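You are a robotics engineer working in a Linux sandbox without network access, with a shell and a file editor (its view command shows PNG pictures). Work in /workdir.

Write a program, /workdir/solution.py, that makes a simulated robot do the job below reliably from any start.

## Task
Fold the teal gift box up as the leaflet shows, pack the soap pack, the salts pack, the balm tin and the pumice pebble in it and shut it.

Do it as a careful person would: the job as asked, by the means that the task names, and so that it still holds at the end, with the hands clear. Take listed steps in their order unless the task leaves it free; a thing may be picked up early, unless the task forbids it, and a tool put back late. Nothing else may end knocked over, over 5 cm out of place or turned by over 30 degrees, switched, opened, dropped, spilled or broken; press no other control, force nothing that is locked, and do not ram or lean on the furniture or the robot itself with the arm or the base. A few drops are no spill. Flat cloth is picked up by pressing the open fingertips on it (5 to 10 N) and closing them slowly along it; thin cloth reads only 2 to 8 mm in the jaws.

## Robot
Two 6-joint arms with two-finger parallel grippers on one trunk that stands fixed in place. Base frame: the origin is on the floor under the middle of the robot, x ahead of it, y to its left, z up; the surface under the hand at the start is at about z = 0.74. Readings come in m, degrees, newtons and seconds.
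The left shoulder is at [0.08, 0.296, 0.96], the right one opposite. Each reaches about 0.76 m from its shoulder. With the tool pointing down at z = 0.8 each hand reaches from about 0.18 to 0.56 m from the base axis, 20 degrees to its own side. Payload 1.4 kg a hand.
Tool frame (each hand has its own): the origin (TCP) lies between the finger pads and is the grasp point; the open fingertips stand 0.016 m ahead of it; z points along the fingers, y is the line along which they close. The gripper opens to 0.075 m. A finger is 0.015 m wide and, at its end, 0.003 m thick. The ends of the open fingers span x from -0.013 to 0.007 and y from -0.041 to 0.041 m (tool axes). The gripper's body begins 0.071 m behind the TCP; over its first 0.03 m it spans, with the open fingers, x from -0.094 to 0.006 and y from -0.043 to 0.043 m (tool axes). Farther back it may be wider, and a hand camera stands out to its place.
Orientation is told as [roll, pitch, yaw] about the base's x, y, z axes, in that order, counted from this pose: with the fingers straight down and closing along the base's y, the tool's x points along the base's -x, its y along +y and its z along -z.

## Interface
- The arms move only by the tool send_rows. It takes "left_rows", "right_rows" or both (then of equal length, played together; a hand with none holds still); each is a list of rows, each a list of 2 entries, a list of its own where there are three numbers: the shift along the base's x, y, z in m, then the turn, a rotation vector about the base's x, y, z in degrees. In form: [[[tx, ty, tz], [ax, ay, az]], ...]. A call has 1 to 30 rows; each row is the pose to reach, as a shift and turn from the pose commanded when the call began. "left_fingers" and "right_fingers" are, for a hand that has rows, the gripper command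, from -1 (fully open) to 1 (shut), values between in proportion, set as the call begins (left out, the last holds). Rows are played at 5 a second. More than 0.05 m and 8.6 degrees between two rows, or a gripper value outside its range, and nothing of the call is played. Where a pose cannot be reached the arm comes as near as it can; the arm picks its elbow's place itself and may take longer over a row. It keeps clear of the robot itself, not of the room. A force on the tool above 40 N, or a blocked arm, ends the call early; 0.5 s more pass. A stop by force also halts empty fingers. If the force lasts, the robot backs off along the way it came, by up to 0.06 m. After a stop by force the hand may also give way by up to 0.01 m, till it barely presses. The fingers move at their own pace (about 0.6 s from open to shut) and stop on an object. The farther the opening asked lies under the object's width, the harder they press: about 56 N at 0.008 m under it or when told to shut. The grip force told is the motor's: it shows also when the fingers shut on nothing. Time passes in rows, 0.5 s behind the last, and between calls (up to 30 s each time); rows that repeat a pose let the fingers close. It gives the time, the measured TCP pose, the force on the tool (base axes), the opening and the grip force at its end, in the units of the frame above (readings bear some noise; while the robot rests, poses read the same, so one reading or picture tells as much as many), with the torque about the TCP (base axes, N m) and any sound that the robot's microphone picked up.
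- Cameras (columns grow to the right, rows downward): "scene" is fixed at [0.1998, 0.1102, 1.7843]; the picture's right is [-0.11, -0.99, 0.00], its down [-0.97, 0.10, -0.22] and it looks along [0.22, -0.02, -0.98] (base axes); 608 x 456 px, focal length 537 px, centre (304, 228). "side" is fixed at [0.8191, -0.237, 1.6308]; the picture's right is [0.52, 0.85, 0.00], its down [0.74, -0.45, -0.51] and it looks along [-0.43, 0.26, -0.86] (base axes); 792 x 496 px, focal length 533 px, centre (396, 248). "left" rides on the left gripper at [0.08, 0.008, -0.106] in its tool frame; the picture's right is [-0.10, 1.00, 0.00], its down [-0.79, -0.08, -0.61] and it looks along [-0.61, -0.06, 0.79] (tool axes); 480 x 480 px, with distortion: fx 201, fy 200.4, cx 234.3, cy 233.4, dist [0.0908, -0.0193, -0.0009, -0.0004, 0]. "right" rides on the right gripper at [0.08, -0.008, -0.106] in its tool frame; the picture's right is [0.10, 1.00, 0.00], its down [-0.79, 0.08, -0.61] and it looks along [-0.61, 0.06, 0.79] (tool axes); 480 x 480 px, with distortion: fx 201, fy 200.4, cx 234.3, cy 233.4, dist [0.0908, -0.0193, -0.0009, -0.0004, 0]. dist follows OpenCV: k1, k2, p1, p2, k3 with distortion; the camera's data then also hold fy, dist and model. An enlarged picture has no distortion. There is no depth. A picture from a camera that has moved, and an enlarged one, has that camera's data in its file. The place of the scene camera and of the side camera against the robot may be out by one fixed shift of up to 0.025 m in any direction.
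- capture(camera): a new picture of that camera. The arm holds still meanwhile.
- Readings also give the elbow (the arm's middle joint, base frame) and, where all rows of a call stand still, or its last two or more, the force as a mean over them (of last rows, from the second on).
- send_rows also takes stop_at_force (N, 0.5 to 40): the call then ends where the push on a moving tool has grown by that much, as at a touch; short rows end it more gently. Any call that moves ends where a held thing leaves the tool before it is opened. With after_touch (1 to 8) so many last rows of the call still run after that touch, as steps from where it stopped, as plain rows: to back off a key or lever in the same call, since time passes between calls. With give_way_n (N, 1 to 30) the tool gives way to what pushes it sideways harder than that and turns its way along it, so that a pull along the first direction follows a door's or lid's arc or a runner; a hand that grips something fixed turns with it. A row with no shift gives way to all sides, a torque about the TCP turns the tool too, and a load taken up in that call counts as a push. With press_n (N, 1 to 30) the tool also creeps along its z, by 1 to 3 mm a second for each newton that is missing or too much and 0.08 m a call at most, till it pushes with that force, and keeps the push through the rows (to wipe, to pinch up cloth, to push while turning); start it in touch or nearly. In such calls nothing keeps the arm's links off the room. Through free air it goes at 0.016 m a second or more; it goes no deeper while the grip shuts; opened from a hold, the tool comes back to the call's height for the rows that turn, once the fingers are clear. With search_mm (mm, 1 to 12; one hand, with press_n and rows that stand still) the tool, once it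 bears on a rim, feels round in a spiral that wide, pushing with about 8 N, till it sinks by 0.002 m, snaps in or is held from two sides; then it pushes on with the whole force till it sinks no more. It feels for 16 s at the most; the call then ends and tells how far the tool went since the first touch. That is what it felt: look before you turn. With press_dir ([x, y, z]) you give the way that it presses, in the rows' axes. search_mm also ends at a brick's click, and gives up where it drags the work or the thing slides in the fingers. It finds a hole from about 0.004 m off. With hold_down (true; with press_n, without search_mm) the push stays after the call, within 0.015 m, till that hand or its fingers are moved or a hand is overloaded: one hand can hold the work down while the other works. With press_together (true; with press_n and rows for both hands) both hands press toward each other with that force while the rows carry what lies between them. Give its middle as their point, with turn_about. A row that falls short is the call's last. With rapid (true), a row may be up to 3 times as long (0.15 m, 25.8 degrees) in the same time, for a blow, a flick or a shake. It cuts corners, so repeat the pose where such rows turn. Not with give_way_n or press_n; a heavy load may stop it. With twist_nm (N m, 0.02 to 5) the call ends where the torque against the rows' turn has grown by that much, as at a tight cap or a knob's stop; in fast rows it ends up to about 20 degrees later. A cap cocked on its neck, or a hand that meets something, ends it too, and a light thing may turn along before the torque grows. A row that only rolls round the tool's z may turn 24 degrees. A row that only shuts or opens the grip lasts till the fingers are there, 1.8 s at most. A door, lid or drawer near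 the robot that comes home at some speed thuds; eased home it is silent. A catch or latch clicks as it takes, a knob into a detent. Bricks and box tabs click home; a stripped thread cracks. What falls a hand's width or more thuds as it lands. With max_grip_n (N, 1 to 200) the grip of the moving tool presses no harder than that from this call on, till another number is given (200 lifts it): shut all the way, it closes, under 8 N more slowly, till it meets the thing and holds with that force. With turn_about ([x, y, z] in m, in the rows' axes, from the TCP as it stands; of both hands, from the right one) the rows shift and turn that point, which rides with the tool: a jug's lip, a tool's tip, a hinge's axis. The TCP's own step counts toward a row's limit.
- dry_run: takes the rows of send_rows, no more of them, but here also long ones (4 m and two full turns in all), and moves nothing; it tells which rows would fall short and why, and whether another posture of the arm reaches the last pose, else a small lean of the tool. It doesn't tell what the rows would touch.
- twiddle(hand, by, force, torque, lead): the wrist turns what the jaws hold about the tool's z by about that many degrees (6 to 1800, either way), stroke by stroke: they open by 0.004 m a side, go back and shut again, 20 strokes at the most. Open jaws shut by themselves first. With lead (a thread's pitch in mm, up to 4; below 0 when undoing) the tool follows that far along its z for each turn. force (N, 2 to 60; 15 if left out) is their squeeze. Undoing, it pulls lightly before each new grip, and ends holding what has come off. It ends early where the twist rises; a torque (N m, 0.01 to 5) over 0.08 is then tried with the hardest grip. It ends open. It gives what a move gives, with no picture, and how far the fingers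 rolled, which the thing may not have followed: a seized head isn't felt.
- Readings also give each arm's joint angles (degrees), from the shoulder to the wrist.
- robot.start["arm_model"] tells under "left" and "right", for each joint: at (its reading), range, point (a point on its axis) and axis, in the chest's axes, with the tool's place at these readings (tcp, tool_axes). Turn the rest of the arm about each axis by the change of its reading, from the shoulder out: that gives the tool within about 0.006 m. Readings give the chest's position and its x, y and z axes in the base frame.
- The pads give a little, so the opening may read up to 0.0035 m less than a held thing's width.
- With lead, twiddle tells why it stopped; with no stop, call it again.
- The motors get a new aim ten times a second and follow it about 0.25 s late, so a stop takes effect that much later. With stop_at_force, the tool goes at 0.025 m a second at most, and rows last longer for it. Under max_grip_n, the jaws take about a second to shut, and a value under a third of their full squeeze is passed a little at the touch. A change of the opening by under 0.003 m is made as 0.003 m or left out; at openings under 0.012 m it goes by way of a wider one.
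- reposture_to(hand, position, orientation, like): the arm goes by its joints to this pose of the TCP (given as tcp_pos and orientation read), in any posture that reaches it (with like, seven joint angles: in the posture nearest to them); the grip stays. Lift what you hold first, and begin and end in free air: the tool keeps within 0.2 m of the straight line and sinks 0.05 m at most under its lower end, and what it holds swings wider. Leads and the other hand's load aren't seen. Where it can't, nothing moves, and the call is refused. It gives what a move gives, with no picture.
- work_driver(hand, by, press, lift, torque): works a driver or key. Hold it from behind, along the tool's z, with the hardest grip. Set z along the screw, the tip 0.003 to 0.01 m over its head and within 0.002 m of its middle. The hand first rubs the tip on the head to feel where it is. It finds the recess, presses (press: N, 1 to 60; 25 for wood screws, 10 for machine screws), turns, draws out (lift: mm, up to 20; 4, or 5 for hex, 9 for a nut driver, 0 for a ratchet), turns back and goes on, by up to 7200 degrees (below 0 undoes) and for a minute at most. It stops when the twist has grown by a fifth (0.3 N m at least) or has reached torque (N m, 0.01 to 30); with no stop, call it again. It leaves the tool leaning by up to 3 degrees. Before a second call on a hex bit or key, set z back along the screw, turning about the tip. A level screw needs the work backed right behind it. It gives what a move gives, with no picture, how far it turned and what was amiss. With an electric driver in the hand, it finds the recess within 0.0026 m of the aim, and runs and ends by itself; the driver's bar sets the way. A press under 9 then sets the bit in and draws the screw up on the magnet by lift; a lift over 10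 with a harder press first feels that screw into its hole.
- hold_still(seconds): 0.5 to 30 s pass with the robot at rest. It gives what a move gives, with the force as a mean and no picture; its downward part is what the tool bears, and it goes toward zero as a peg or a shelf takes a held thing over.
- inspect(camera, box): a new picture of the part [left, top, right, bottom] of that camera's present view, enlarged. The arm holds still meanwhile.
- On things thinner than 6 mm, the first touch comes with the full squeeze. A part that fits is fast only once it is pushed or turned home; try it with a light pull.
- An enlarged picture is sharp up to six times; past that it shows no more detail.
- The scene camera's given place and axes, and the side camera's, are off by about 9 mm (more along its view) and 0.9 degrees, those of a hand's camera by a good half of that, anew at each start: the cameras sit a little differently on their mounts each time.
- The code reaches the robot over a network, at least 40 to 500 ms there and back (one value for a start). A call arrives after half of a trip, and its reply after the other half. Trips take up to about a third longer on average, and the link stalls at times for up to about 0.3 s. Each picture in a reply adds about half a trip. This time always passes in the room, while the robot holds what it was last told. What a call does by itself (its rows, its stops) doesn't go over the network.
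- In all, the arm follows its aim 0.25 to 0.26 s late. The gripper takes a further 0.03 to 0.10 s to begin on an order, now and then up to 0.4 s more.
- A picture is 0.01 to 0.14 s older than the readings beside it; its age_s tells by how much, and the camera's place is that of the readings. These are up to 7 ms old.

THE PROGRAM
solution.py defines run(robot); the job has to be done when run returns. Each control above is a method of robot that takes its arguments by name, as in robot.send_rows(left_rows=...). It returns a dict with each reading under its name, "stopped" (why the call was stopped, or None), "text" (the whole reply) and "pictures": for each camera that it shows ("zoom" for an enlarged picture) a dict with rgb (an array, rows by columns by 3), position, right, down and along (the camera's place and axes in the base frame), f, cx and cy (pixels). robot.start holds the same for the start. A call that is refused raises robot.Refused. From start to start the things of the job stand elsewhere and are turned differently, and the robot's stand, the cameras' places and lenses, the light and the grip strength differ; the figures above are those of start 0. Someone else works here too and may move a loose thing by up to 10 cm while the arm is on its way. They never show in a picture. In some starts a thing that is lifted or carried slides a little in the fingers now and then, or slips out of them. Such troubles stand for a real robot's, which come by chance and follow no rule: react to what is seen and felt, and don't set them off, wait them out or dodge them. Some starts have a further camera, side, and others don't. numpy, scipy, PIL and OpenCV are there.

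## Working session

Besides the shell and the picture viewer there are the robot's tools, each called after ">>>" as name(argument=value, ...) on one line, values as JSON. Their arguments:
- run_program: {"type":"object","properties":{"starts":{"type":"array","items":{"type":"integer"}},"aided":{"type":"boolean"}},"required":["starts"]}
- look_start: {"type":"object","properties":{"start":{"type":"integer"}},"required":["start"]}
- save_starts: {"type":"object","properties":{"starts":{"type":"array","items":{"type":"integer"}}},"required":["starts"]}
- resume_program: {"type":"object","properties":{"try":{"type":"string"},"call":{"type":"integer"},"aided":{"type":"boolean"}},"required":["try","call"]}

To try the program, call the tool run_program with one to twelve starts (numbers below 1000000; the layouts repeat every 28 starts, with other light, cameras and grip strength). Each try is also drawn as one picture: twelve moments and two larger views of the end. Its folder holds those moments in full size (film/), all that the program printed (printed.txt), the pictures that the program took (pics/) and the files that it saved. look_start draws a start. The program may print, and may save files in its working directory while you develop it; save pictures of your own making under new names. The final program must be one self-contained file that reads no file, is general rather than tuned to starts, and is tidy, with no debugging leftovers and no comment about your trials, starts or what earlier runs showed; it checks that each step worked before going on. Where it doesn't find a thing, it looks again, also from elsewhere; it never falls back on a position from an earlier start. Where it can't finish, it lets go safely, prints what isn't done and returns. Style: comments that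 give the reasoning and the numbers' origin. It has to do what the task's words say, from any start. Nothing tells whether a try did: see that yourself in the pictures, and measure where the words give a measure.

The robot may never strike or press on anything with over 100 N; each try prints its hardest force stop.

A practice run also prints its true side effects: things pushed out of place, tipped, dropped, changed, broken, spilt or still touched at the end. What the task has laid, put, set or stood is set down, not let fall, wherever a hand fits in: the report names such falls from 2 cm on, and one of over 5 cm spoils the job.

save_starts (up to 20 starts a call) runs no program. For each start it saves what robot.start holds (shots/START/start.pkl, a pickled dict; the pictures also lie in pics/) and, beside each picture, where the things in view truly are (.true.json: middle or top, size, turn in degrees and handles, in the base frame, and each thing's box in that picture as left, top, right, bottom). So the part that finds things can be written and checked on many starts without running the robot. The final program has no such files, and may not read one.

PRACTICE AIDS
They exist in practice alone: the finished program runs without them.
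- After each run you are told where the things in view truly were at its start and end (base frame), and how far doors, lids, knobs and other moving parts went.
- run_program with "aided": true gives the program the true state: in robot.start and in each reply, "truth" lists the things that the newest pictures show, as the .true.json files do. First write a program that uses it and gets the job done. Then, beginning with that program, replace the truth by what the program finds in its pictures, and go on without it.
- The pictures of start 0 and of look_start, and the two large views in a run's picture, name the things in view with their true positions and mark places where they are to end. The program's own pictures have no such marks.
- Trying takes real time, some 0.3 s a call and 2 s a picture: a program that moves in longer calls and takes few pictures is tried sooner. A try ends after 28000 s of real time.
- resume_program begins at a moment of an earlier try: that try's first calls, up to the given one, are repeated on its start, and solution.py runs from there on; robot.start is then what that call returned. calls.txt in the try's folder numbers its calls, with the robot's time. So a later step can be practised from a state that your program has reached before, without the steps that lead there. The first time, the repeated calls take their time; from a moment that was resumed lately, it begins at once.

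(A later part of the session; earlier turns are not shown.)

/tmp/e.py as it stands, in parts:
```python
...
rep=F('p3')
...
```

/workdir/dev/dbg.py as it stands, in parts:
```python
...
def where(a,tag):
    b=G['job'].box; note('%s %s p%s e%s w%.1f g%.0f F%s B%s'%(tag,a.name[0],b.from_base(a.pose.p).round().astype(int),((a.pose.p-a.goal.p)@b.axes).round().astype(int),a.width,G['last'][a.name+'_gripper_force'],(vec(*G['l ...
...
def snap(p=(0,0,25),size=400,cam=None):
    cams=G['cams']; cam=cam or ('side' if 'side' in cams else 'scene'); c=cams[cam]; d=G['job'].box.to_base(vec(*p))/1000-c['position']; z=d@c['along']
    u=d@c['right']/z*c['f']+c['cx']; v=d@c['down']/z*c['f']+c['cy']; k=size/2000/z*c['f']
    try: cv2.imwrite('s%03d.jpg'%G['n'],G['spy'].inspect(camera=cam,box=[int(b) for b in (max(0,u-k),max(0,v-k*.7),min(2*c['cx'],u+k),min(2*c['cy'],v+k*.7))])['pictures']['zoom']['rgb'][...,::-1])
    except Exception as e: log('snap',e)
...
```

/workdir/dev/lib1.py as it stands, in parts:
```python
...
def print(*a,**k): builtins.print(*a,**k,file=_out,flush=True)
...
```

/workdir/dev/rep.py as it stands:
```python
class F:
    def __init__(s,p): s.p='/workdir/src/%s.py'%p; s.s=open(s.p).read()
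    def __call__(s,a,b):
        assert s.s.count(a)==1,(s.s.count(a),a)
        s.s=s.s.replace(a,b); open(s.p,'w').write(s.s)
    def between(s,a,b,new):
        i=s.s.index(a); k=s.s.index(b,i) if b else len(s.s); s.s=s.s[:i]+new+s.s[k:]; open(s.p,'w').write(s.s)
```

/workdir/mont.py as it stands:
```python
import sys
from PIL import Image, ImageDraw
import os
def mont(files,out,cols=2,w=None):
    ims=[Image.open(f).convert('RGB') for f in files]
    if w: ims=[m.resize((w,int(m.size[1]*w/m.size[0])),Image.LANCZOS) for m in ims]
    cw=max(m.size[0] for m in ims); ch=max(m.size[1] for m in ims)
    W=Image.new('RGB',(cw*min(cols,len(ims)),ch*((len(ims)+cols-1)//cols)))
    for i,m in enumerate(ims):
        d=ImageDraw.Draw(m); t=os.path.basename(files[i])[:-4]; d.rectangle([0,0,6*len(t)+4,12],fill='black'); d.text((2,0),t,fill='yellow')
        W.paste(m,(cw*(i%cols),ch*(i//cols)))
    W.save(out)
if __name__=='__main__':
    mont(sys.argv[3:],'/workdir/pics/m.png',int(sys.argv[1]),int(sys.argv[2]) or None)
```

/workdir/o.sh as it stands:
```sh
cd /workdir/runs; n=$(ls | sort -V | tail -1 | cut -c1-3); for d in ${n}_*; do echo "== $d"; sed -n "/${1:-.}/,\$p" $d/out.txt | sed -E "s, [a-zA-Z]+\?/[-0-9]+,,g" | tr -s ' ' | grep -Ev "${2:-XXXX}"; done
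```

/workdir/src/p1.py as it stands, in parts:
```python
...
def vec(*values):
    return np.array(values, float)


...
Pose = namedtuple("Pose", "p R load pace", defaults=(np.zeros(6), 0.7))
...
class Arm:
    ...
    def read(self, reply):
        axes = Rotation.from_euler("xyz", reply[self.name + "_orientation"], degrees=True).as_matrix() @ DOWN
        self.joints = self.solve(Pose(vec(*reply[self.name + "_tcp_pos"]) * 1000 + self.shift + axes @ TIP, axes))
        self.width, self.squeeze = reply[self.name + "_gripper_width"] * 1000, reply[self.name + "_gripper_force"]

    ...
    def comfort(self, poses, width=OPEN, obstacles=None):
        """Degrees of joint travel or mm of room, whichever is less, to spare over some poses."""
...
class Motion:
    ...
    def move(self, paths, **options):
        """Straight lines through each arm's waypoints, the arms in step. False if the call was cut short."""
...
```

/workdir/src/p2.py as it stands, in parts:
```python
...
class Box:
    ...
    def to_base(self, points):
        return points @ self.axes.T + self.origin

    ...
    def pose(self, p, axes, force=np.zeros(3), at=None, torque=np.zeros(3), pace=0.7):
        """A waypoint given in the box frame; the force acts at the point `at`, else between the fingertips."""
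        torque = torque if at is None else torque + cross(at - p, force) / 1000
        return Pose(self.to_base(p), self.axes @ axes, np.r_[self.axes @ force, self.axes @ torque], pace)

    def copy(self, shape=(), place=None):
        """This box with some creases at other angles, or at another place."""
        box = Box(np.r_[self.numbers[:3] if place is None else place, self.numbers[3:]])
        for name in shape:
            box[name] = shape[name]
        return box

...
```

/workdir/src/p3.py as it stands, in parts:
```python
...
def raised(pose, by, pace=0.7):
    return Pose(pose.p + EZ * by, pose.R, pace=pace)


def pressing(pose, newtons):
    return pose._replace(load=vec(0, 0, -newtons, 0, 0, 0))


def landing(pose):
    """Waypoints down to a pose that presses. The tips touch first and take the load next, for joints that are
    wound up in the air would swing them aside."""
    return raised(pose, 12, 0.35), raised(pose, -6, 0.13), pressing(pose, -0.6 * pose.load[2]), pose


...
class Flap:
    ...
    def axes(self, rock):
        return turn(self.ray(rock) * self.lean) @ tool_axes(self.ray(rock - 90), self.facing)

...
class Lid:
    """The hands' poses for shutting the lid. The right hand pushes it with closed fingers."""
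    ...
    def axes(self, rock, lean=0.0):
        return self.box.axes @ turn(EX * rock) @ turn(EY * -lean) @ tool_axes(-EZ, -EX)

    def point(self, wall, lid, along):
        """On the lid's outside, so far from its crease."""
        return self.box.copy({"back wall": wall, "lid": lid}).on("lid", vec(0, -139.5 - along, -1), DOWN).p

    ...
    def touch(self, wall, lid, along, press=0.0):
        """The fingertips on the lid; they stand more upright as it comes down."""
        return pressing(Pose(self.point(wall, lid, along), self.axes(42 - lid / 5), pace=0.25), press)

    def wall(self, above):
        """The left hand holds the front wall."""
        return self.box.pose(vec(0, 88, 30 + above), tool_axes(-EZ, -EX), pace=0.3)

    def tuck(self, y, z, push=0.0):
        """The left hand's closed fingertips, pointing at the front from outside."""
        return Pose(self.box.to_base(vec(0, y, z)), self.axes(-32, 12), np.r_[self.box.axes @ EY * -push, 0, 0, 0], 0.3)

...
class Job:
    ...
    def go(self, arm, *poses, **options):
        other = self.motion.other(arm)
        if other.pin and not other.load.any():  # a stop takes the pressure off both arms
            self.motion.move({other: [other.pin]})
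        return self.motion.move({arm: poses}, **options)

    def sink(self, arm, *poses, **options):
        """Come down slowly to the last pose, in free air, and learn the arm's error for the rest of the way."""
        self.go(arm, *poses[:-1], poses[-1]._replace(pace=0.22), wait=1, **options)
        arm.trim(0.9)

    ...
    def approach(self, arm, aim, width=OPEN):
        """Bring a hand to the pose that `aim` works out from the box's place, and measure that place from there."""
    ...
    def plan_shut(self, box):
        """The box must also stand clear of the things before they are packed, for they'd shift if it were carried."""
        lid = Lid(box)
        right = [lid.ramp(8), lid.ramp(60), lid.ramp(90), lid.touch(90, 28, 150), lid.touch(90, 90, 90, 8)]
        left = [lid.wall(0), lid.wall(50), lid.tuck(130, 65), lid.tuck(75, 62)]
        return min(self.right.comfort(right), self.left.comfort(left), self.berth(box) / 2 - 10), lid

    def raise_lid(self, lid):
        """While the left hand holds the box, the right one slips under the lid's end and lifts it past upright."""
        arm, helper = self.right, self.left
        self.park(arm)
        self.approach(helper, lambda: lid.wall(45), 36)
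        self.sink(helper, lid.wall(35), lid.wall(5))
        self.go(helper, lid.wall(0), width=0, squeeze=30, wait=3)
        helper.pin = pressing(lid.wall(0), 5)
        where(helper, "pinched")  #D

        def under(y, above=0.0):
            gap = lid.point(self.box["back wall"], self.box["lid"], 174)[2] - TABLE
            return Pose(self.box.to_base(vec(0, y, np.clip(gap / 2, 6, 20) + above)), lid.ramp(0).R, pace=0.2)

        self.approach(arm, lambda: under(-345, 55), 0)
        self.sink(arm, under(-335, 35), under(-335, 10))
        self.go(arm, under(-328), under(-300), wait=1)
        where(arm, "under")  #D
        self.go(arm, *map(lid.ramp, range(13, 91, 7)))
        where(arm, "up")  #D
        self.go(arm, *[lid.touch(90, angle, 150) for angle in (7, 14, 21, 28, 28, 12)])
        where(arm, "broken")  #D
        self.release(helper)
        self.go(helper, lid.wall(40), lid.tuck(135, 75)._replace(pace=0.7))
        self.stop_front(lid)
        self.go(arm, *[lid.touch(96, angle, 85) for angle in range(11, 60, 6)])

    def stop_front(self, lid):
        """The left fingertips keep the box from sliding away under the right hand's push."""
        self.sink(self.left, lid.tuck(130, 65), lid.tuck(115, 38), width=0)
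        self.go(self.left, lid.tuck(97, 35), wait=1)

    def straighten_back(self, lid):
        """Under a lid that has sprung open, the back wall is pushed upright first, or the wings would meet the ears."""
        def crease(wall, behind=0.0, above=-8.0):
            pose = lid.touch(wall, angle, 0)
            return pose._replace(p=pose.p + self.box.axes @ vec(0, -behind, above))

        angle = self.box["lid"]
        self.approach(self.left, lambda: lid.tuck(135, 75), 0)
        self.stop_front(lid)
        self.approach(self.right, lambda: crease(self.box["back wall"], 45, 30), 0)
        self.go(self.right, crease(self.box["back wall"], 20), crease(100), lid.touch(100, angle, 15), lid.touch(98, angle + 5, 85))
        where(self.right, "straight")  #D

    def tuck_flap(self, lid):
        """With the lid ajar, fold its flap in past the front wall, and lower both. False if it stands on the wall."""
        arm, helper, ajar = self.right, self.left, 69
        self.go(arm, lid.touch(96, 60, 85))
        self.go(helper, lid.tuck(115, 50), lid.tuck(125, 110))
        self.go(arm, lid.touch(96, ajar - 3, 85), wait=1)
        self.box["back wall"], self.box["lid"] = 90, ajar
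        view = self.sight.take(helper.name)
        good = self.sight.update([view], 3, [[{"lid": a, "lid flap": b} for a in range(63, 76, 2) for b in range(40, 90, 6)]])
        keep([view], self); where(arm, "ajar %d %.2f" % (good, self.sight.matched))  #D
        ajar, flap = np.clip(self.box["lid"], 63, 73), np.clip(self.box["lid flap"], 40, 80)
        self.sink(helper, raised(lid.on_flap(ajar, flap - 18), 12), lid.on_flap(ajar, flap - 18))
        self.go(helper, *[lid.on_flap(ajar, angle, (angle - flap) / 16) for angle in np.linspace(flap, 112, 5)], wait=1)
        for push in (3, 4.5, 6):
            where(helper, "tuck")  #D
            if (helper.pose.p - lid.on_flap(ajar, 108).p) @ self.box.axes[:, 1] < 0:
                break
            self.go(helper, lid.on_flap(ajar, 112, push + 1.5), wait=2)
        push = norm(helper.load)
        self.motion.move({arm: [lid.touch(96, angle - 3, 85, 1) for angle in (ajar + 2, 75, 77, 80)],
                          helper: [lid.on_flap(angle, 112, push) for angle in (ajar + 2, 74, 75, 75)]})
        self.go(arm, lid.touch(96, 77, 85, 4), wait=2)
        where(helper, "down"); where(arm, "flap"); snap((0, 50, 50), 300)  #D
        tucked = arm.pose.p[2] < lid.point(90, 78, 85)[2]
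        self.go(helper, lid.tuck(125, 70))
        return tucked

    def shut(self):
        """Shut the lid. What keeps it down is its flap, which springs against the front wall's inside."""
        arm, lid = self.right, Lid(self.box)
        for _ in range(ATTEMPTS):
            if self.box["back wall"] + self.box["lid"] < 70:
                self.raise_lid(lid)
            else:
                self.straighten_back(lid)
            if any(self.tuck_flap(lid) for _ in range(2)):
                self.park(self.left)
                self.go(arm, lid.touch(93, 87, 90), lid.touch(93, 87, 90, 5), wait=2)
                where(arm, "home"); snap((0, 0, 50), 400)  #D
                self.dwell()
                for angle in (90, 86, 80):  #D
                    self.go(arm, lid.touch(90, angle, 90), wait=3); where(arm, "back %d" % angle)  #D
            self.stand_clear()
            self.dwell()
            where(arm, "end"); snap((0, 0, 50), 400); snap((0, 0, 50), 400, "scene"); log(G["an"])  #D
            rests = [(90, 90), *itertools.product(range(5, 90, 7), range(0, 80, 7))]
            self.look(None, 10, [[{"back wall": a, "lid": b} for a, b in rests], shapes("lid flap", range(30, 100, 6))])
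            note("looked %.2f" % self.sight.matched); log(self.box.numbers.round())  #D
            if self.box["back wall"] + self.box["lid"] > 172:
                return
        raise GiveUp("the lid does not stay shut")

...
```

```bash
cd /workdir && sed -n 1,33p src/p3.py; sed -n 152,392p src/p3.py; cat dev/dbg.py dev/main.py dev/m7.py b.sh; tail -22 runs/073_start0/out.txt | cut -c1-200
```

```text
# ----------------------------------------------------------------------------------------------- the job

# Where the things go in the box, clear of the lid's wings and flap and with room for the fingers between the rows.
SPOTS = {"soap pack": (43, 33), "pumice pebble": (-43, 33), "salts pack": (41, -36), "balm tin": (-43, -36)}
GENTLE = 12.0  # a squeeze that carries ten times a thing's weight and spares the cartons


def shapes(name, angles):
    return [{name: angle} for angle in angles]


def raised(pose, by, pace=0.7):
    return Pose(pose.p + EZ * by, pose.R, pace=pace)


def pressing(pose, newtons):
    return pose._replace(load=vec(0, 0, -newtons, 0, 0, 0))


def landing(pose):
    """Waypoints down to a pose that presses. The tips touch first and take the load next, for joints that are
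    wound up in the air would swing them aside."""
    return raised(pose, 12, 0.35), raised(pose, -6, 0.13), pressing(pose, -0.6 * pose.load[2]), pose


def eased(way):
    """Rows along a way of joint angles that slow down towards its end, so that the arm doesn't swing past it."""
    left = np.r_[0, np.cumsum(np.abs(np.diff(way[::-1], axis=0)).max(1))]  # degrees that remain, from the end back
    rows = sorted({*left[left > 14], *(each for each in (0, 0.3, 0.8, 1.7, 3.2, 5.7, 9.5, 14) if each < left[-1] + 1e-6)})
    return np.column_stack([np.interp(rows[::-1], left, joint) for joint in np.transpose(way[::-1])])


class Job:
    HOME = vec(405, 50, -6)  # the box's x, y and yaw at which the arms reach all its parts best

    def __init__(self, robot):
        self.motion = Motion(robot)
        self.left, self.right = self.arms = self.motion.arms
        self.sight = Sight(robot, self.arms)
        self.box = self.sight.box
        self.edge, self.back = None, None  # x of the table's near edge, and of the end of the free space
        self.things = {}  # the last sighting of each thing that is still on the table

    # ------------------------------------------------------------------------------------ getting about

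    def go(self, arm, *poses, **options):
        other = self.motion.other(arm)
        if other.pin and not other.load.any():  # a stop takes the pressure off both arms
            self.motion.move({other: [other.pin]})
        return self.motion.move({arm: poses}, **options)

    def sink(self, arm, *poses, **options):
        """Come down slowly to the last pose, in free air, and learn the arm's error for the rest of the way."""
        self.go(arm, *poses[:-1], poses[-1]._replace(pace=0.22), wait=1, **options)
        arm.trim(0.9)

    def clamp(self, arm, pose):
        """Shut the jaws in a pose, and tell whether they hold one card. On one that yields, they take their time."""
        for squeeze in (50, 200, 45, 200):
            if self.go(arm, pose, width=0, squeeze=squeeze, wait=3) and arm.squeeze > 33:
                break
            where(arm, "weak %d" % squeeze)  #D
        return 1 < arm.width < 4

    def dwell(self):
        """A crease that is held folded for a while keeps 58 % of its angle, instead of 52 %."""
        self.motion.robot.hold_still(seconds=18)

    def rest_pose(self, arm):
        return Pose(vec(270, 480 * arm.side, 940), turn(EZ * 40 * arm.side) @ DOWN)

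    def route(self, arm, goal, width):
        """Joint angles that lead up, across and down to a pose, by the lowest way that is clear."""
        start = arm.goal
        others, card = self.motion.other(arm).present_balls(), self.box.balls()
        rest = arm.solve(self.rest_pose(arm))

        def column(pose, height):
            """Straight up from a pose, drawing in towards the shoulder where the arm is too short for that."""
            qs = []
            for z in np.linspace(pose.p[2], max(pose.p[2], height), 2 + int(max(height - pose.p[2], 0) / 40)):
                q = arm.solve(Pose(vec(*pose.p[:2], z), pose.R))
                qs.append(np.clip(q, arm.LOW + arm.offset, arm.HIGH + arm.offset))
            return qs if pose.p[2] < height else qs[:1]

        def across(a, b):
            rows = self.motion.rows_between(arm.chain(a)[0], arm.chain(b)[0])
            return list(np.linspace(a, b, 2 + int(max(rows / 0.8, np.abs(b - a).max() / 7))))[1:]

        best = None
        for detour, height in itertools.product((False, True), (75, 120, 180, 260)):
            up, down = column(start, TABLE + height), column(goal, TABLE + height)[::-1]
            middle = across(up[-1], rest) + across(rest, down[0]) if detour else across(up[-1], down[0])
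            room = 99
            for q in middle[:-1]:
                balls = arm.balls(q, width)
                room = min(room, arm.clearance(q, width, others) + 8, gap(balls, card),
                           (balls[:, 2] - balls[:, 3]).min() - TABLE - THING_HEIGHT)
            if best is None or room > best[0] + 3:
                best = room, up[1:] + middle + down[1:]
            if room > 15:
                break
        note("route %s %.0f" % (arm.name, best[0]), best[0] < 10)  #D
        return best[1]

    def travel(self, arm, goal, width=OPEN):
        for _ in range(3):
            qs = eased([arm.aim + arm.offset, *self.route(arm, raised(goal, 9), max(width or 0, arm.width)), arm.solve(goal)])
            if self.motion.play({arm: [(q, np.zeros(6)) for q in qs]}, width, wait=1):
                return
        raise GiveUp(f"the {arm.name} arm does not get to where it is needed")

    def release(self, arm):
        """Stop pressing and let go of the card, in that order: a hand that opened under load would hit the table."""
        arm.pin = None
        if arm.load.any():
            self.go(arm, raised(arm.goal, 0), raised(arm.goal, 3, 0.1))
        if 1 < arm.width < 14:
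            self.go(arm, raised(arm.pose, 0), width=40, wait=2)

    def park(self, *arms):
        for arm in arms:
            if norm(arm.goal.p - self.rest_pose(arm).p) > 40:
                self.release(arm)
                self.travel(arm, self.rest_pose(arm), None)

    def stand_clear(self):
        for arm in self.arms:
            self.release(arm)
        self.park(*sorted(self.arms, key=lambda arm: -arm.pose.p[2]))

    def obstacles(self, box, but=()):
        """The things on the table and the raised panels, but for those that hang on some creases, as balls."""
        balls = [box.balls([name for name in PANELS if not set(lineage(name)) & set(but)])]
        for name in set(self.things) - set(but):
            thing = self.things[name]
            grid = np.array(list(itertools.product((-1, 0, 1), (-1, 1), (0,)))) * (vec(*THINGS[name], 0) / 2 - 10)
            balls.append(np.column_stack([grid @ turn(EZ * thing.yaw).T + thing.place + EZ * 9, np.full(6, 13)]))
        return np.vstack(balls)

    def room(self, arm, pose, width, obstacles, others=None):
        """What is to spare in a pose: joint travel, and room to the robot, the table and the obstacles."""
        spare = arm.comfort([pose], width, others)
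        if spare < 0:
            return spare
        hand = hand_balls(pose, width)
        return min(spare, (hand[:, 2] - hand[:, 3])[HAND_ABOVE_TIPS].min() - TABLE - 5, gap(hand, obstacles) - 2)

    # ------------------------------------------------------------------------------------------ looking

    def look(self, arm, slid=0.3, moved=()):
        """Look at the box with a hand's camera and the scene camera. If it isn't as expected, look again with
        the arms out of the way, and give False: the hands are then no longer where they were."""
        views = [self.sight.take("scene", self.box.outlines())] + ([self.sight.take(arm.name)] if arm else [])
        good = self.sight.update(views, slid, moved)
        keep(views, self)  #D
        if not good:
            note("LOST %.2f" % self.sight.matched)  #D
            self.stand_clear()
            self.sight.search(self.sight.take("scene"), np.arange(-60, 61, 6))
            others = [shapes(name, range(0, 125, 5)) for name in CREASES if name in self.sight.bent]
            views = [self.sight.take("scene", self.box.outlines())]
            if not self.sight.update(views, 30, [*moved, *others]):
                keep(views, self)  #D
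                raise GiveUp("the box is not seen in the shape it should have")
        return good

    def approach(self, arm, aim, width=OPEN):
        """Bring a hand to the pose that `aim` works out from the box's place, and measure that place from there."""
        for _ in range(3):
            before = self.box.origin
            self.travel(arm, aim(), width)
            if self.look(arm, 2) and norm(self.box.origin - before) < 12:
                arm.trim()
                return
        raise GiveUp("the box is not seen from the hand")

    def survey(self):
        """Find the things on the table in enlarged pictures of its two halves."""
        self.stand_clear()
        self.things = {}
        for side in (1, -1):
            middle, reach = vec(480, side * 350), vec(290, 330)
            corners = [vec(*middle + reach * signs, TABLE) for signs in itertools.product((-1, 1), repeat=2)]
            for name, thing in find_things(self.sight.take("scene", np.array(corners)), middle, reach, 2).items():
                if thing.misfit <= self.things.get(name, thing).misfit:
                    self.things[name] = thing

    def find_blank(self):
        self.stand_clear()
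        self.box.numbers[:2] = 450, 0
        for _ in range(3):
            scene = self.sight.take("scene")
            self.sight.search(scene, np.arange(-180, 180, 6))
            if self.sight.update([scene], 30):
                break
        else:
            raise GiveUp("the flat blank is not in view")
        for x, y, z, yaw in ((400, 240, 940, 0), (330, 170, 930, -75), (400, 290, 880, -95)):
            self.motion.move({arm: [Pose(vec(x, y * arm.side, z), turn(EZ * yaw * arm.side) @ DOWN, pace=0.9)]
                              for arm in self.arms}, width=OPEN)
            for arm in self.arms:
                view = self.sight.take(arm.name)
                self.sight.find_mount(view)
                self.sight.update([view])
        self.sight.place(scene)
        self.edge = self.sight.table_edge(scene) or 150.0
        self.back = self.box.origin[0] + 215  # the leaflet stands behind the blank, just clear of its corners
        note("edge %s B%s" % (self.edge, berr()))  #D

    # ----------------------------------------------------------------------------------- moving the box

    def way_to(self, place):
        return [self.box.pressed(each) for each in np.linspace(self.box.numbers[:3], place, 4)]

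    def berth(self, box):
        """How far the card keeps from the things on the table."""
        hull = cv2.convexHull(box.outlines()[:, :2].astype(np.float32))
        return min((-cv2.pointPolygonTest(hull, thing.place[:2].tolist(), True) - THINGS[name][0] / 2
                    for name, thing in self.things.items() if thing.place[2] == TABLE), default=99)

    def places(self):
        """Places to work at, the best first: near home, and reached without shoving a thing."""
        def cost(place):
            way = self.way_to(place)[1:]
            shove, over = -min(0, *map(self.berth, way)), max(way[-1].outlines()[:, 0].max() - self.back, 0)
            return norm((place - self.HOME) * (1, 0.4, 1.5)) + 2 * shove + 50 * over

        grid = itertools.product(range(378, 480, 14), range(-20, 160, 35), (-20, -13, -6, 0, 7))
        return sorted((place for place in grid if place[0] > self.edge + 65), key=cost)

    def suit(self, plan, good, what):
        """Get a plan whose merit is good, carrying the box to where there is one. `plan` gives (merit, plan)."""
        def merit(place):  # the box won't end exactly there
            return min(plan(self.box.copy(place=place + vec(4, 5, -1) * error))[0] for error in (-1, 0, 1))

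        for lowest in (good, good - 4, good - 10):
            worth, best = plan(self.box)
            if worth >= lowest:
                return best
            merits = {}
            for place in self.places()[:100]:
                merits[place] = merit(place)
                if merits[place] >= good:
                    break
            self.carry(max(merits, key=merits.get))
        raise GiveUp(f"no arm can work at the {what}")

    def carry(self, place):
        """Slide the box by its lid flap, which lies within the right arm's reach wherever the blank is."""
        flap = self.plan_flap("lid flap", self.box, self.way_to(place))[1]
        if flap is None:
            raise GiveUp("the box is out of reach")
        self.park(self.motion.other(flap.arm))
        self.seize(flap)
        aim = self.box.numbers[:3].copy()
        for _ in range(3):
            miss = place - self.box.numbers[:3]
            if (np.abs(miss) < (4, 10, 2)).all():
                break
            self.go(flap.arm, *[flap.by_faces(90, pace=0.35, box=self.box.pressed(aim + miss * part))
                                for part in (0.25, 0.5, 0.75, 1)], wait=1)
            aim += miss  # the soft arm trails under the box's friction
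            self.box.numbers[:3] = place
            there = self.look(None, 10, [shapes("lid flap", [88])])
            note("carried %s to %s B%s" % (self.box.numbers[:3], np.round(place), berr()))  #D
            if not there:
                return
        self.let_go(flap)

    # -------------------------------------------------------------------------------------------- flaps

    def stances(self, name, box, leans):
VERBOSE=False
np.set_printoptions(precision=1,suppress=True,linewidth=200)
def truebox(r):
    T={t['name']:t for t in r.get('truth') or []}; b=T.get('teal gift box')
    an={k[14:].replace('left','far').replace('right','near').replace('lid wing','wing'):t['now'] for k,t in T.items() if 'now' in t}
    return (vec(b['centre'][0]*1000,b['centre'][1]*1000,b['yaw']%360-180) if b else None),an
def overlay(v,box):
    im=v.rgb.astype('u1').copy(); im[v.free==0]=im[v.free==0]*[1,.8,.8]+[0,0,30]
    for p in v.edges(box)[2]: cv2.circle(im,tuple(p.round().astype(int).tolist()),1,(255,0,0),-1)
    return im[...,::-1]
import sys,builtins,pickle,base64,traceback,os
G={'out':None,'n':0,'last':None,'an':{},'tb':None,'T':{}}
def log(*a):
    if G['out'] is None: G['out']=open('out.txt','w')
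    builtins.print(*a,file=G['out'],flush=True)
AB={n:''.join(w[0] for w in n.split()) for n in CREASES}; AB['far wing']='fW'; AB['near wing']='nW'
def angs(box=None):
    box=box or G['job'].box
    return ' '.join('%s%s/%.0f'%(AB[n],'%.0f'%G['an'][n] if n in G['an'] else '?',box[n]) for n in CREASES if (abs(G['an'].get(n,0))>2 or abs(box[n])>3) and G.setdefault('pr',{}).get(n)!=(k:=(round(G["an"].get(n,0)/(1 if n in("wall top","inner wall") else 3)),round(box[n]/3))) and not G['pr'].update({n:k}))
def note(s,on=True):
    if on and G['last']: log(G['n'],s,angs())
def tip(f,tag):
    a=f.arm; P=a.pose; b=f.box; y=P.R[:,1]@b.axes; y*=np.sign(y@f.out); I=b.from_base(P.p)-y*a.width/2-f.crease-[0,0,1.5]
    note('%s w%.0f g%.0f t%.0f I(%.0f %.0f)%s'%(tag,a.width,G['last'][a.name+'_gripper_force'],np.degrees(np.arcsin(y[2])),I@f.out,I[2],' B%s'%berr() if tag=='free' else ''))
def where(a,tag):
    b=G['job'].box; note('%s %s p%s e%s w%.1f g%.0f F%s B%s'%(tag,a.name[0],b.from_base(a.pose.p).round().astype(int),((a.pose.p-a.goal.p)@b.axes).round().astype(int),a.width,G['last'][a.name+'_gripper_force'],(vec(*G['last'][a.name+'_contact_force'])@b.axes).round().astype(int),None if G['tb'] is None else (G['tb']-b.numbers[:3]).round().astype(int)))
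def keep(vs,job): cv2.imwrite('v%03d.jpg'%G['n'],np.hstack([cv2.resize(o:=overlay(v,job.box),(o.shape[1]*480//o.shape[0],480),interpolation=cv2.INTER_AREA) for v in vs]))
def berr(): return None if G['tb'] is None else (G['tb']-G['job'].box.numbers[:3]).round().astype(int)
def seen(f): note('things '+' '.join('%s%s'%(n[:2],(np.r_[t.place[:2]-vec(*G['T'][n]['centre'][:2])*1000,(t.yaw-G['T'][n]['yaw']+90)%180-90] if n in G['T'] else np.r_[t.place[:2],t.yaw]).round().astype(int)) for n,t in f.items()))
def snap(p=(0,0,25),size=400,cam=None):
    cams=G['cams']; cam=cam or ('side' if 'side' in cams else 'scene'); c=cams[cam]; d=G['job'].box.to_base(vec(*p))/1000-c['position']; z=d@c['along']
    u=d@c['right']/z*c['f']+c['cx']; v=d@c['down']/z*c['f']+c['cy']; k=size/2000/z*c['f']
    try: cv2.imwrite('s%03d.jpg'%G['n'],G['spy'].inspect(camera=cam,box=[int(b) for b in (max(0,u-k),max(0,v-k*.7),min(2*c['cx'],u+k),min(2*c['cy'],v+k*.7))])['pictures']['zoom']['rgb'][...,::-1])
    except Exception as e: log('snap',e)
def track_log(tracks):
    with open('track.txt','a') as f:
        for a in tracks: builtins.print([x.name for x in traceback.extract_stack() if x.name not in('go','move','play','track_log')][-1],G['n'],a.side,abs(a.load).sum(),*np.r_[a.aim,a.command-a.aim,a.joints-a.aim,a.sense].round(2),file=f)
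class Spy:
    def __init__(s,r): s._r=r; s.start=r.start; s.Refused=r.Refused
    def __getattr__(s,k):
        if k.startswith('_'): raise AttributeError(k)
        def g(**kw):
            G['n']+=1; r=getattr(s._r,k)(**kw)
            if r.get('truth'):
                tb,an=truebox(r); G['an']=an; G['tb']=tb; G['T'].update({t['name']:t for t in r['truth']})
            if k=='send_rows':
                G['last']=r
                for l in r['text'].split('\n'):
                    if not l.startswith(('left_','right_','chest','clock','truth','stops so')) and 'joints allow' not in l: log('  >>',G['n'],l.replace('(the readings are from after the stop)','').replace('; the commanded pose is now the measured one','').replace('approached as far as the arm can','').replace('the force on the tool passed its limit at','').replace('stopped in ','').replace(' hand)',')').replace('the held thing left the tool','lost').replace('the arm would meet','').replace('the arm was ','')[:110])
            return r
        return g
def mark(name):
    j=G['job']; S=j.sight
    d=dict(n=G['n'],cams=G['cams'],state=S.state,cov=S.cov,mounts=S.mounts,tm=S.told_mounts,bent=S.bent,arms=[{k:v for k,v in a.__dict__.items() if k not in('offset','shift','pin')} for a in j.arms],job={k:v for k,v in j.__dict__.items() if k not in('motion','left','right','arms','sight','box')},last={k:v for k,v in G['last'].items() if k not in('truth','text','pictures')})
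    d['job']['things']={n:tuple(t) for n,t in j.things.items()}
    pickle.dump(d,open(f'mark_{name}.pkl','wb')); log('MARK',name,G['n'],'T%.0f'%G['last']['clock'],j.box.numbers[:3].round())
def restore(d,spy):
    spy.start=dict(d['last'],pictures={k:dict(c,rgb=np.zeros(c['shape'],'u1')) for k,c in d['cams'].items()}); j=G['job']=Job(spy); S=j.sight
    S.state[:]=d['state']; S.cov=d['cov']; S.mounts=d['mounts']; S.told_mounts=d.get('tm'); S.bent=d.get('bent',set()); j.__dict__.update(d['job']); G.update(n=d['n'],cams=d['cams'],last=d['last'])
    j.things={n:Sighting(*t) for n,t in j.things.items()}
    for a,x in zip(j.arms,d['arms']): a.__dict__.update(x)
    return j
def run(robot):
    spy=G['spy']=Spy(robot)
    if 'STATE' in globals(): j=restore(pickle.loads(base64.b64decode(STATE)),spy)
    else:
        j=G['job']=Job(spy); G['last']=robot.start; G['cams']={n:dict({k:v for k,v in c.items() if k!='rgb'},shape=c['rgb'].shape) for n,c in robot.start['pictures'].items()}
    try: main(j)
    except Exception: log(traceback.format_exc()[-500:] if sys.exc_info()[0]!=GiveUp else 'GIVEUP %s'%sys.exc_info()[1])
def main(j):
    steps=dict(a=lambda:(j.find_blank(),j.survey()),b=lambda:j.fold_flap('far side',150,80),c=lambda:j.fold_flap('near side',150,80),
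      d=lambda:[j.turn_ear(e+' front ear',146) for e in('far','near')],e=lambda:[j.turn_ear(e+' back ear',157) for e in('far','near')],f=lambda:j.start_flap('inner wall'),g=j.roll_front,
      h=lambda:j.lift_lid(88,0),i=lambda:j.flatten('far wing',87),j=lambda:j.flatten('near wing',87),k=lambda:(j.fold_flap('lid flap',120,54),j.suit(j.plan_shut,8,'lid')),l=j.pack_all,m=j.shut)
    if getattr(j,'done','')=='g': j.sight.fix(['front wall','wall top','inner wall','far side','near side','far front ear','near front ear'])
    for k,f in steps.items():
        if getattr(j,'done','')<k<=LAST: f(); j.done=k; mark(k)
LAST='z'
ATTEMPTS=1
ATTEMPTS=2
def main(j):
    j.shut()
cd /workdir; cat src/p[0-9].py dev/dbg.py dev/${M:-main}.py > solution.py; echo "LAST=\"${L:-z}\"" >> solution.py
if [ -n "$1" ]; then echo "STATE='$(base64 -w0 runs/$1/mark_$2.pkl)'" >> solution.py; grep "MARK $2 " runs/$1/out.txt; fi
python3 -m py_compile solution.py
576 things sa[-4  0 -2] iw?/90 bw9/7 fs89/90 fbe93/92 nbe92/91
579 took r p[ 164 -345    3] e[-2  0 -2] w45.4 g14 F[-6  0  3] B[ 5 -2  0] 
581 brought r p[ 30 -35  70] e[-7  3 -1] w45.4 g14 F[-9 -8 -1] B[ 5 -4  0] iw90/90 lf?/85 ffe90/90 fW?/96 ns89/90 nW?/99
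583 put r p[ 41 -41   8] e[ 4 -5  2] w45.4 g14 F[0 1 4] B[ 5 -4  0] 
590 things sa[-7  2 -1] ba[ -5   2 -72] so[-7  2  0] pu[-6  2  0] bw?/7 lf88/86 fs?/90 fbe?/92 fW97/98 ns?/90 nbe?/89 nW98/99
590 sa:8 ba:8 so:5 pu:7 
MARK l 590 T1351 [390.  51.  -6.]
595 pinched l p[-1 89 29] e[-1  1 -1] w9.4 g23 F[3 0 4] B[ 5 -2  0] wt89/90 iw91/90 bw9/7 lf?/88 fs89/90 fbe93/93 fW?/97 ns89/90 nfe90/90 nbe92/91 nW?/99
601 under r p[   1 -300   13] e[1 0 1] w0.0 g43 F[ 5 -4 -4] B[ 5 -2  0] bw?/7 lf88/88 ffe?/90 fbe?/93 fW97/97 nbe?/91 nW98/99
602 up r p[  0 -85 197] e[ 0 -2 -3] w0.0 g43 F[-5 -3 -1] B[ 5 -2  0] l9/-0
603 broken r p[  1 -55 131] e[ 1 -1  5] w0.0 g43 F[1 1 6] B[ 5 -2  0] bw91/7 l26/-0 fs?/90
608 wings r p[  0 -10  84] e[ 0 -2  3] w0.0 g43 F[-7 -7  1] B[6 0 0] wt88/90 iw92/90 l68/-0 fbe93/93 ns?/90
609 tuck l p[-2 77 62] e[-2 -3  0] w0.0 g42 F[ 5  2 -1] B[6 0 0] l67/-0 lf98/88
611 flap r p[ 1 -7 61] e[ 1 -5  1] w0.0 g43 F[-5 -7  6] B[6 0 0] bw88/7 l86/-0 lf109/88 ffe90/90 fbe?/93
615 home 2 r p[ 0 -6 50] e[ 0 -7 -1] w0.0 g43 F[-6 -7  4] B[6 0 0] fw?/90 bw90/7 l92/-0 lf95/88 fs90/90 ffe?/90 fbe94/93 nfe?/90 nbe94/91
616 home 6 r p[ 0 -7 50] e[ 0 -8 -2] w0.0 g43 F[-6 -6  7] B[6 0 0] ns90/90 nbe?/91
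617 home 12 r p[ 0 -8 48] e[ 0 -9 -4] w0.0 g43 F[-3 -5 12] B[6 0 0] 
618 home 20 r p[ 0 -8 47] e[ 0 -9 -5] w0.0 g43 F[-4 -5 20] B[6 0 0] fw89/90 fbe95/93 ns?/90
619 home 30 r p[ -2 -10  42] e[ -2 -11 -10] w0.0 g43 F[ 1 -1 28] B[6 0 0] fbe?/93 ns90/90
623 end r p[ -65 -543  202] e[ 3 -4  2] w0.0 g43 F[ 5 -3  2] B[6 0 0] bw?/7 lf?/88 fs?/90 fW?/97 ns?/90 nfe90/90 nW?/99
{'near front ear': 89.6, 'wall top': 87.5, 'front wall': 89.4, 'inner wall': 91.6}
MARK m 625 T1422 [390.  50.  -6.]
```

```bash
cd /workdir && cat dev/o.py; cat > dev/t3.py <<'E'
exec(open('/workdir/dev/o.py').read())
import pickle
st=pickle.load(open('/workdir/shots/0/start.pkl','rb'))
class R: start=st
j=Job(R)
for place in ((405,50,-6),(453,63,-21),(390,155,0),(460,155,-13),(378,-20,7),(470,-20,-20),(378,120,-20),(450,120,7)):
    b=j.box.copy(place=vec(*place)); lid=Lid(b)
    print(place)
    for lean in (0,12,24,36):
        print('  ',lean,[round(j.left.comfort([Pose(b.to_base(vec(0,76,51)),lid.axes(-r,lean),vec(0,0,-6,0,0,0))],0)) for r in (25,32,40,50,55,60,65)])
E
python3 dev/t3.py
```

```text
import pickle,time,sys,os
for f in ('src/p1','src/p2','src/p3','dev/dbg'):
    if os.path.exists(f'/workdir/{f}.py'): exec(compile(open(f'/workdir/{f}.py').read(),f'/workdir/{f}.py','exec'))
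class Fake: pass
r=Fake(); r.start=pickle.load(open('/workdir/shots/0/start.pkl','rb')); m=Motion(r)
(405, 50, -6)
   0 [45, 47, 40, 30, 25, 20, 15]
   12 [58, 50, 42, 31, 26, 21, 16]
   24 [49, 47, 46, 35, 30, 25, 21]
   36 [35, 34, 32, 31, 31, 31, 24]
(453, 63, -21)
   0 [17, 14, 8, -7, -9, -13, -17]
   12 [43, 41, 38, 29, 24, 20, 15]
   24 [53, 46, 38, 28, 23, 18, 13]
   36 [54, 47, 39, 29, 25, 20, 16]
(390, 155, 0)
   0 [46, 45, 40, 31, 27, 23, 19]
   12 [53, 48, 39, 29, 24, 19, 15]
   24 [39, 39, 39, 29, 24, 19, 14]
   36 [25, 25, 25, 26, 26, 22, 18]
(460, 155, -13)
   0 [22, 18, 12, 1, -7, -18, -22]
   12 [44, 41, 37, 29, 25, 20, 12]
   24 [52, 44, 36, 27, 22, 17, 13]
   36 [51, 44, 36, 26, 22, 17, 13]
(378, -20, 7)
   0 [59, 53, 45, 35, 31, 26, 21]
   12 [51, 47, 42, 37, 35, 34, 31]
   24 [28, 26, 25, 25, 25, 23, 13]
   36 [10, 9, 8, 10, 12, 5, -5]
(470, -20, -20)
   0 [-2, -2, -2, -2, -2, -2, -3]
   12 [41, 42, 40, 30, 25, 20, 15]
   24 [58, 50, 42, 32, 27, 22, 18]
   36 [61, 54, 46, 37, 33, 29, 25]
(378, 120, -20)
   0 [34, 30, 26, 17, 12, 6, -2]
   12 [53, 46, 39, 30, 25, 21, 18]
   24 [51, 44, 36, 26, 22, 17, 13]
   36 [38, 39, 35, 25, 20, 16, 11]
(450, 120, 7)
   0 [46, 48, 40, 30, 25, 20, 15]
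   12 [58, 51, 42, 32, 27, 21, 16]
   24 [48, 46, 44, 36, 31, 27, 22]
   36 [35, 33, 31, 30, 30, 29, 21]
```

```bash
cd /workdir && cp src/p3.py bak/p3_077.py && python3 - <<'E'
exec(open('/workdir/dev/rep.py').read()); rep=F('p3')
s=open('/workdir/src/p3.py').read()
a=s.index('    def tuck(self, y, z'); b=s.index('class Job:')
s=s[:a]+'''    def horn(self, rock, press=0.0, back=0.0):
        """The left hand's closed fingers lie over the front wall like a shoehorn, or so far back from there."""
        axes = self.axes(-rock, 12)
        return pressing(Pose(self.box.to_base(vec(0, 77, 49)) - axes[:, 2] * back, axes, pace=0.3), press)


'''+s[b:]
s=s.replace("lid.tuck(130, 65), lid.tuck(75, 62)]","lid.horn(60, 8), lid.horn(30)]")
s=s.replace('''        self.go(helper, lid.wall(40), lid.tuck(135, 75)._replace(pace=0.7))
        self.stop_front(lid)
''','''        self.go(helper, lid.wall(45))
        self.lay_horn(lid)
''')
a=s.index('    def stop_front(self'); b=s.index('    def straighten_back')
s=s[:a]+'''    def lay_horn(self, lid):
        """The left fingers press on the front wall, so that the box doesn't slide away under the right hand's push."""
        self.sink(self.left, raised(lid.horn(60), 40), raised(lid.horn(60), 18), width=0)
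        self.left.pin = lid.horn(60, 8)
        self.go(self.left, *landing(self.left.pin), wait=1)
        where(self.left, "horn")  #D

'''+s[b:]
s=s.replace('''        self.approach(self.left, lambda: lid.tuck(135, 75), 0)
        self.stop_front(lid)
''','''        self.approach(self.left, lambda: raised(lid.horn(60), 50), 0)
        self.lay_horn(lid)
''')
a=s.index('    def tuck_flap(self'); b=s.index('    def shut(self')
s=s[:a]+'''    def tuck_flap(self, lid):
        """With the lid ajar, lever its flap in past the front wall and lower it there. False if it doesn't sink."""
        arm, helper = self.right, self.left
        self.go(arm, lid.touch(96, 59, 85), lid.touch(96, 64, 85), wait=1)
        where(arm, "ajar"); snap((0, 50, 50), 300)  #D
        for rock in (50, 40, 30):
            helper.pin = lid.horn(rock, rock / 7)
            self.go(helper, helper.pin, wait=1)
            where(helper, "rock %d" % rock)  #D
        snap((0, 50, 50), 300)  #D
        for angle in (68, 72, 76, 78):
            self.go(arm, lid.touch(96, angle, 85, (angle - 66) / 4), wait=1)
            where(arm, "flap %d" % angle)  #D
        where(helper, "down"); snap((0, 50, 50), 300)  #D
        tucked = arm.pose.p[2] < lid.point(90, 78, 85)[2]
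        helper.pin = None
        self.go(helper, lid.horn(40), raised(lid.horn(40, back=20), 3, 0.2), lid.horn(45, back=60))
        where(arm, "out")  #D
        return True

'''+s[b:]
open('/workdir/src/p3.py','w').write(s)
E
sed -i 's/ATTEMPTS=2/ATTEMPTS=1/' dev/m7.py; M=m7 ./b.sh 076_start0 l
```

```text
MARK l 562 T1298 [459.  78. -23.]
```

>>> resume_program(try="076_start0", call=562, aided=true)

```text
start 0: the program ran to its end; ended at 1421 s after 43 calls; force stops 0; side effects: none; picture: runs/078_start0/film.png
truly, at the start (base frame, m): teal gift box middle [0.386, 0.062, 0.741], turned -159.0 degrees; soap pack middle [0.326, 0.433, 0.751], turned -120.0 degrees; teal gift box inside top [0.387, 0.061, 0.743], turned -159.0 degrees; salts pack middle [0.531, -0.302, 0.751], turned -141.0 degrees; balm tin middle [0.316, -0.292, 0.75], turned 1.0 degrees; pumice pebble middle [0.446, 0.416, 0.751], turned 67.0 degrees; teal gift box inner wall middle [0.325, 0.221, 0.741], turned to 0.0 degrees (shut 90.0, open 0.0); teal gift box right back ear middle [0.311, -0.091, 0.741], turned to 0.0 degrees (shut 90.0, open 0.0); teal gift box wall top middle [0.335, 0.196, 0.741], turned to -0.0 degrees (shut 90.0, open 0.0); teal gift box front wall middle [0.344, 0.17, 0.741], turned to -0.0 degrees (shut 90.0, open 0.0); teal gift box right lid wing middle [0.361, -0.194, 0.741], turned to 0.0 degrees (shut 90.0, open 0.0); teal gift box back wall middle [0.428, -0.046, 0.741], turned to -0.0 degrees (shut 90.0, open 0.0); teal gift box right side middle [0.269, 0.017, 0.741], turned to 0.0 degrees (shut 90.0, open 0.0); teal gift box left front ear middle [0.461, 0.217, 0.741], turned to -0.0 degrees (shut 90.0, open 0.0); teal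 gift box right front ear middle [0.227, 0.126, 0.741], turned to -0.0 degrees (shut 90.0, open 0.0); teal gift box lid middle [0.468, -0.149, 0.741], turned to 0.0 degrees (shut 90.0, open 0.0)
truly, at the end (base frame, m): teal gift box middle [0.469, 0.084, 0.741], turned 157.0 degrees; soap pack middle [0.519, 0.097, 0.754], turned 158.0 degrees; teal gift box inside top [0.468, 0.082, 0.743], turned 157.0 degrees; salts pack middle [0.495, 0.038, 0.754], turned -22.0 degrees; balm tin middle [0.412, 0.065, 0.753], turned -105.0 degrees; pumice pebble middle [0.444, 0.129, 0.754], turned -23.0 degrees; teal gift box right front ear middle [0.436, 0.193, 0.766], turned to 89.6 degrees (shut 90.0, open 0.0); teal gift box right side middle [0.375, 0.123, 0.766], turned to 89.2 degrees (shut 90.0, open 0.0); teal gift box wall top middle [0.503, 0.166, 0.79], turned to 87.3 degrees (shut 90.0, open 0.0); teal gift box front wall middle [0.504, 0.169, 0.766], turned to 89.4 degrees (shut 90.0, open 0.0); teal gift box inner wall middle [0.502, 0.162, 0.766], turned to 91.8 degrees (shut 90.0, open 0.0)
truly, parts that move: teal gift box inner wall turns from 90 (shut) to 0 (open) degrees: 0 at the start, 0 to 91.8 on the way, 91.8 at the end; teal gift box right back ear turns from 90 (shut) to 0 (open) degrees: 0 at the start, 0 to 92.1 on the way, 92.1 at the end; teal gift box wall top turns from 90 (shut) to 0 (open) degrees: -0 at the start, -0 to 89.5 on the way, 87.3 at the end; teal gift box front wall turns from 90 (shut) to 0 (open) degrees: -0 at the start, -0 to 90 on the way, 89.4 at the end; teal gift box right lid wing turns from 90 (shut) to 0 (open) degrees: 0 at the start, 0 to 98.1 on the way, 98.1 at the end; teal gift box back wall turns from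 90 (shut) to 0 (open) degrees: -0 at the start, -0 to 90.6 on the way, 90.5 at the end; teal gift box right side turns from 90 (shut) to 0 (open) degrees: 0 at the start, 0 to 89.3 on the way, 89.2 at the end; teal gift box left front ear turns from 90 (shut) to 0 (open) degrees: -0 at the start, -0 to 89.6 on the way, 89.6 at the end
```

```bash
cd /workdir && ./o.sh | cut -c1-220 | tail -50; python3 mont.py 3 420 runs/078_start0/s[0-9]*.jpg
```

```text
== 078_start0
567 pinched l p[ 0 90 29] e[ 0 2 -1] w9.4 g18 F[-3 0 4] B[ 6 -1 0] fw90/90 wt89/90 iw91/90 bw8/6 fs89/90 fbe93/93 ns89/90 nfe90/90 nbe88/87
573 under r p[ 2 -299 13] e[2 1 2] w0.0 g43 F[ 2 -2 3] B[ 5 -2 0] lf63/64 fW97/97 nW98/99
574 up r p[ 2 -85 198] e[ 2 -2 -2] w0.0 g43 F[-5 -7 -2] B[ 5 -2 0] l9/-0
575 broken r p[ 6 -64 200] e[ 6 -1 3] w0.0 g43 F[7 7 1] B[ 5 -2 0] l17/-0
580 horn l p[-3 76 49] e[-3 -1 0] w0.0 g43 F[11 7 4] B[ 5 -2 0] wt87/90 iw92/90
582 ajar r p[ 3 -12 84] e[ 3 -5 4] w0.0 g43 F[ -6 -11 2] B[ 5 -2 0] bw91/6 l68/-0 fbe93/93
584 rock 50 l p[-3 75 47] e[-3 -2 -2] w0.0 g43 F[8 5 4] B[ 5 -2 0] ffe90/90
585 rock 40 l p[-4 76 45] e[-4 -1 -4] w0.0 g43 F[7 6 2] B[ 5 -2 0] l66/-0 lf74/64
586 rock 30 l p[-4 77 44] e[-4 0 -5] w0.0 g43 F[9 5 1] B[ 5 -2 0] lf86/64
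588 flap 68 r p[ 3 -14 88] e[ 3 -9 13] w0.0 g43 F[ -6 -14 4] B[ 5 -2 0] 
589 flap 72 r p[ 4 -12 84] e[ 4 -8 14] w0.0 g43 F[ -6 -12 6] B[ 5 -2 0] l68/-0 lf92/64
590 flap 76 r p[ 4 -11 80] e[ 4 -8 16] w0.0 g43 F[ -6 -13 8] B[ 5 -2 0] lf96/64
591 flap 78 r p[ 4 -11 79] e[ 4 -9 19] w0.0 g43 F[ -5 -13 9] B[ 5 -2 0] 
591 down l p[-4 77 44] e[-4 0 -5] w0.0 g43 F[10 4 2] B[ 5 -2 0] 
593 out r p[ 5 -2 74] e[ 5 0 13] w0.0 g44 F[-3 -6 7] B[9 5 0] l75/-0 lf27/64 fbe93/93
595 home r p[ 4 -3 58] e[ 4 -4 6] w0.0 g43 F[ -6 -11 7] B[9 5 0] l86/-0 fs89/90 ns89/90 nbe92/87
598 back 90 r p[ 4 -2 60] e[ 4 -1 8] w0.0 g43 F[-5 -8 2] B[9 5 0] 
599 back 86 r p[ 4 -1 62] e[4 0 4] w0.0 g43 F[6 8 0] B[9 5 0] 
600 back 80 r p[ 7 -2 71] e[7 1 4] w0.0 g43 F[ 6 10 -1] B[9 5 0] l80/-0 lf49/64
602 end r p[ 48 -590 206] e[ 6 -1 6] w0.0 g43 F[ 5 -1 2] B[9 5 0] fw89/90 ns89/90 nfe90/90
{'near front ear': 89.6, 'near side': 89.2, 'wall top': 87.3, 'front wall': 89.4, 'inner wall': 91.8}
605 looked 0.77
[464. 87. -23. 90. 90. 90. 51. 51. 46. 90. 90. 93. 97. 90. 90. 87. 99.]
GIVEUP the lid does not stay shut
```

View /workdir/pics/m.png

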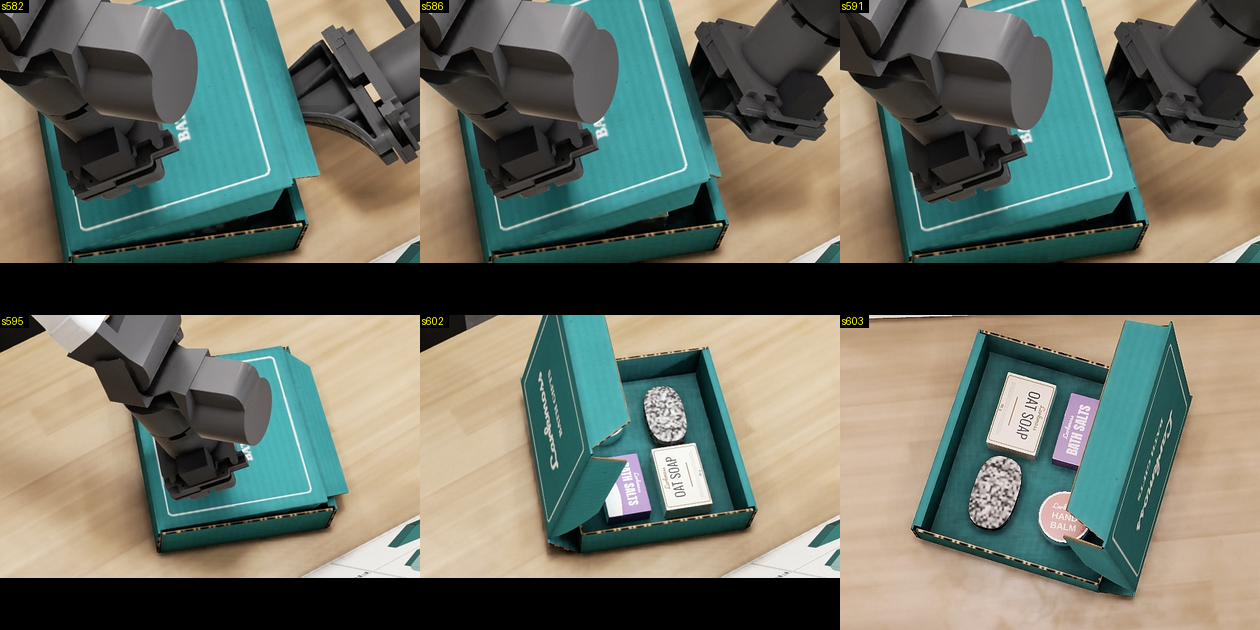

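```bash
cd /workdir && python3 - <<'E'
s=open('/workdir/src/p3.py').read()
a=s.index('    def tuck_flap(self'); b=s.index('    def shut(self')
s=s[:a]+'''    def tuck_flap(self, lid):
        """With the lid ajar, lever its flap in past the front wall and lower it there. False if it doesn't sink."""
        arm, helper = self.right, self.left
        self.go(arm, lid.touch(96, 59, 85), lid.touch(96, 64, 85), wait=1)
        where(arm, "ajar")  #D
        self.go(helper, lid.horn(45, 7), lid.horn(30, 5))
        for rock, angle, press in ((24, 72, 2), (19, 78, 3), (16, 78, 6), (13, 78, 9), (13, 78, 13)):
            helper.pin = lid.horn(rock, 3)
            self.motion.move({arm: [lid.touch(94, angle, 85, press)], helper: [helper.pin]}, wait=2)
            where(helper, "rock %d" % rock); where(arm, "flap %d" % press); snap((0, 50, 50), 300)  #D
            tucked = arm.pose.p[2] < lid.point(90, 79, 85)[2]
            if tucked:
                break
        helper.pin = None
        self.go(helper, lid.horn(25), raised(lid.horn(30, back=20), 3, 0.2), lid.horn(35, back=60))
        where(arm, "out")  #D
        return True

'''+s[b:]
open('/workdir/src/p3.py','w').write(s)
E
M=m7 ./b.sh 076_start0 l
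```

```text
MARK l 562 T1298 [459.  78. -23.]
```

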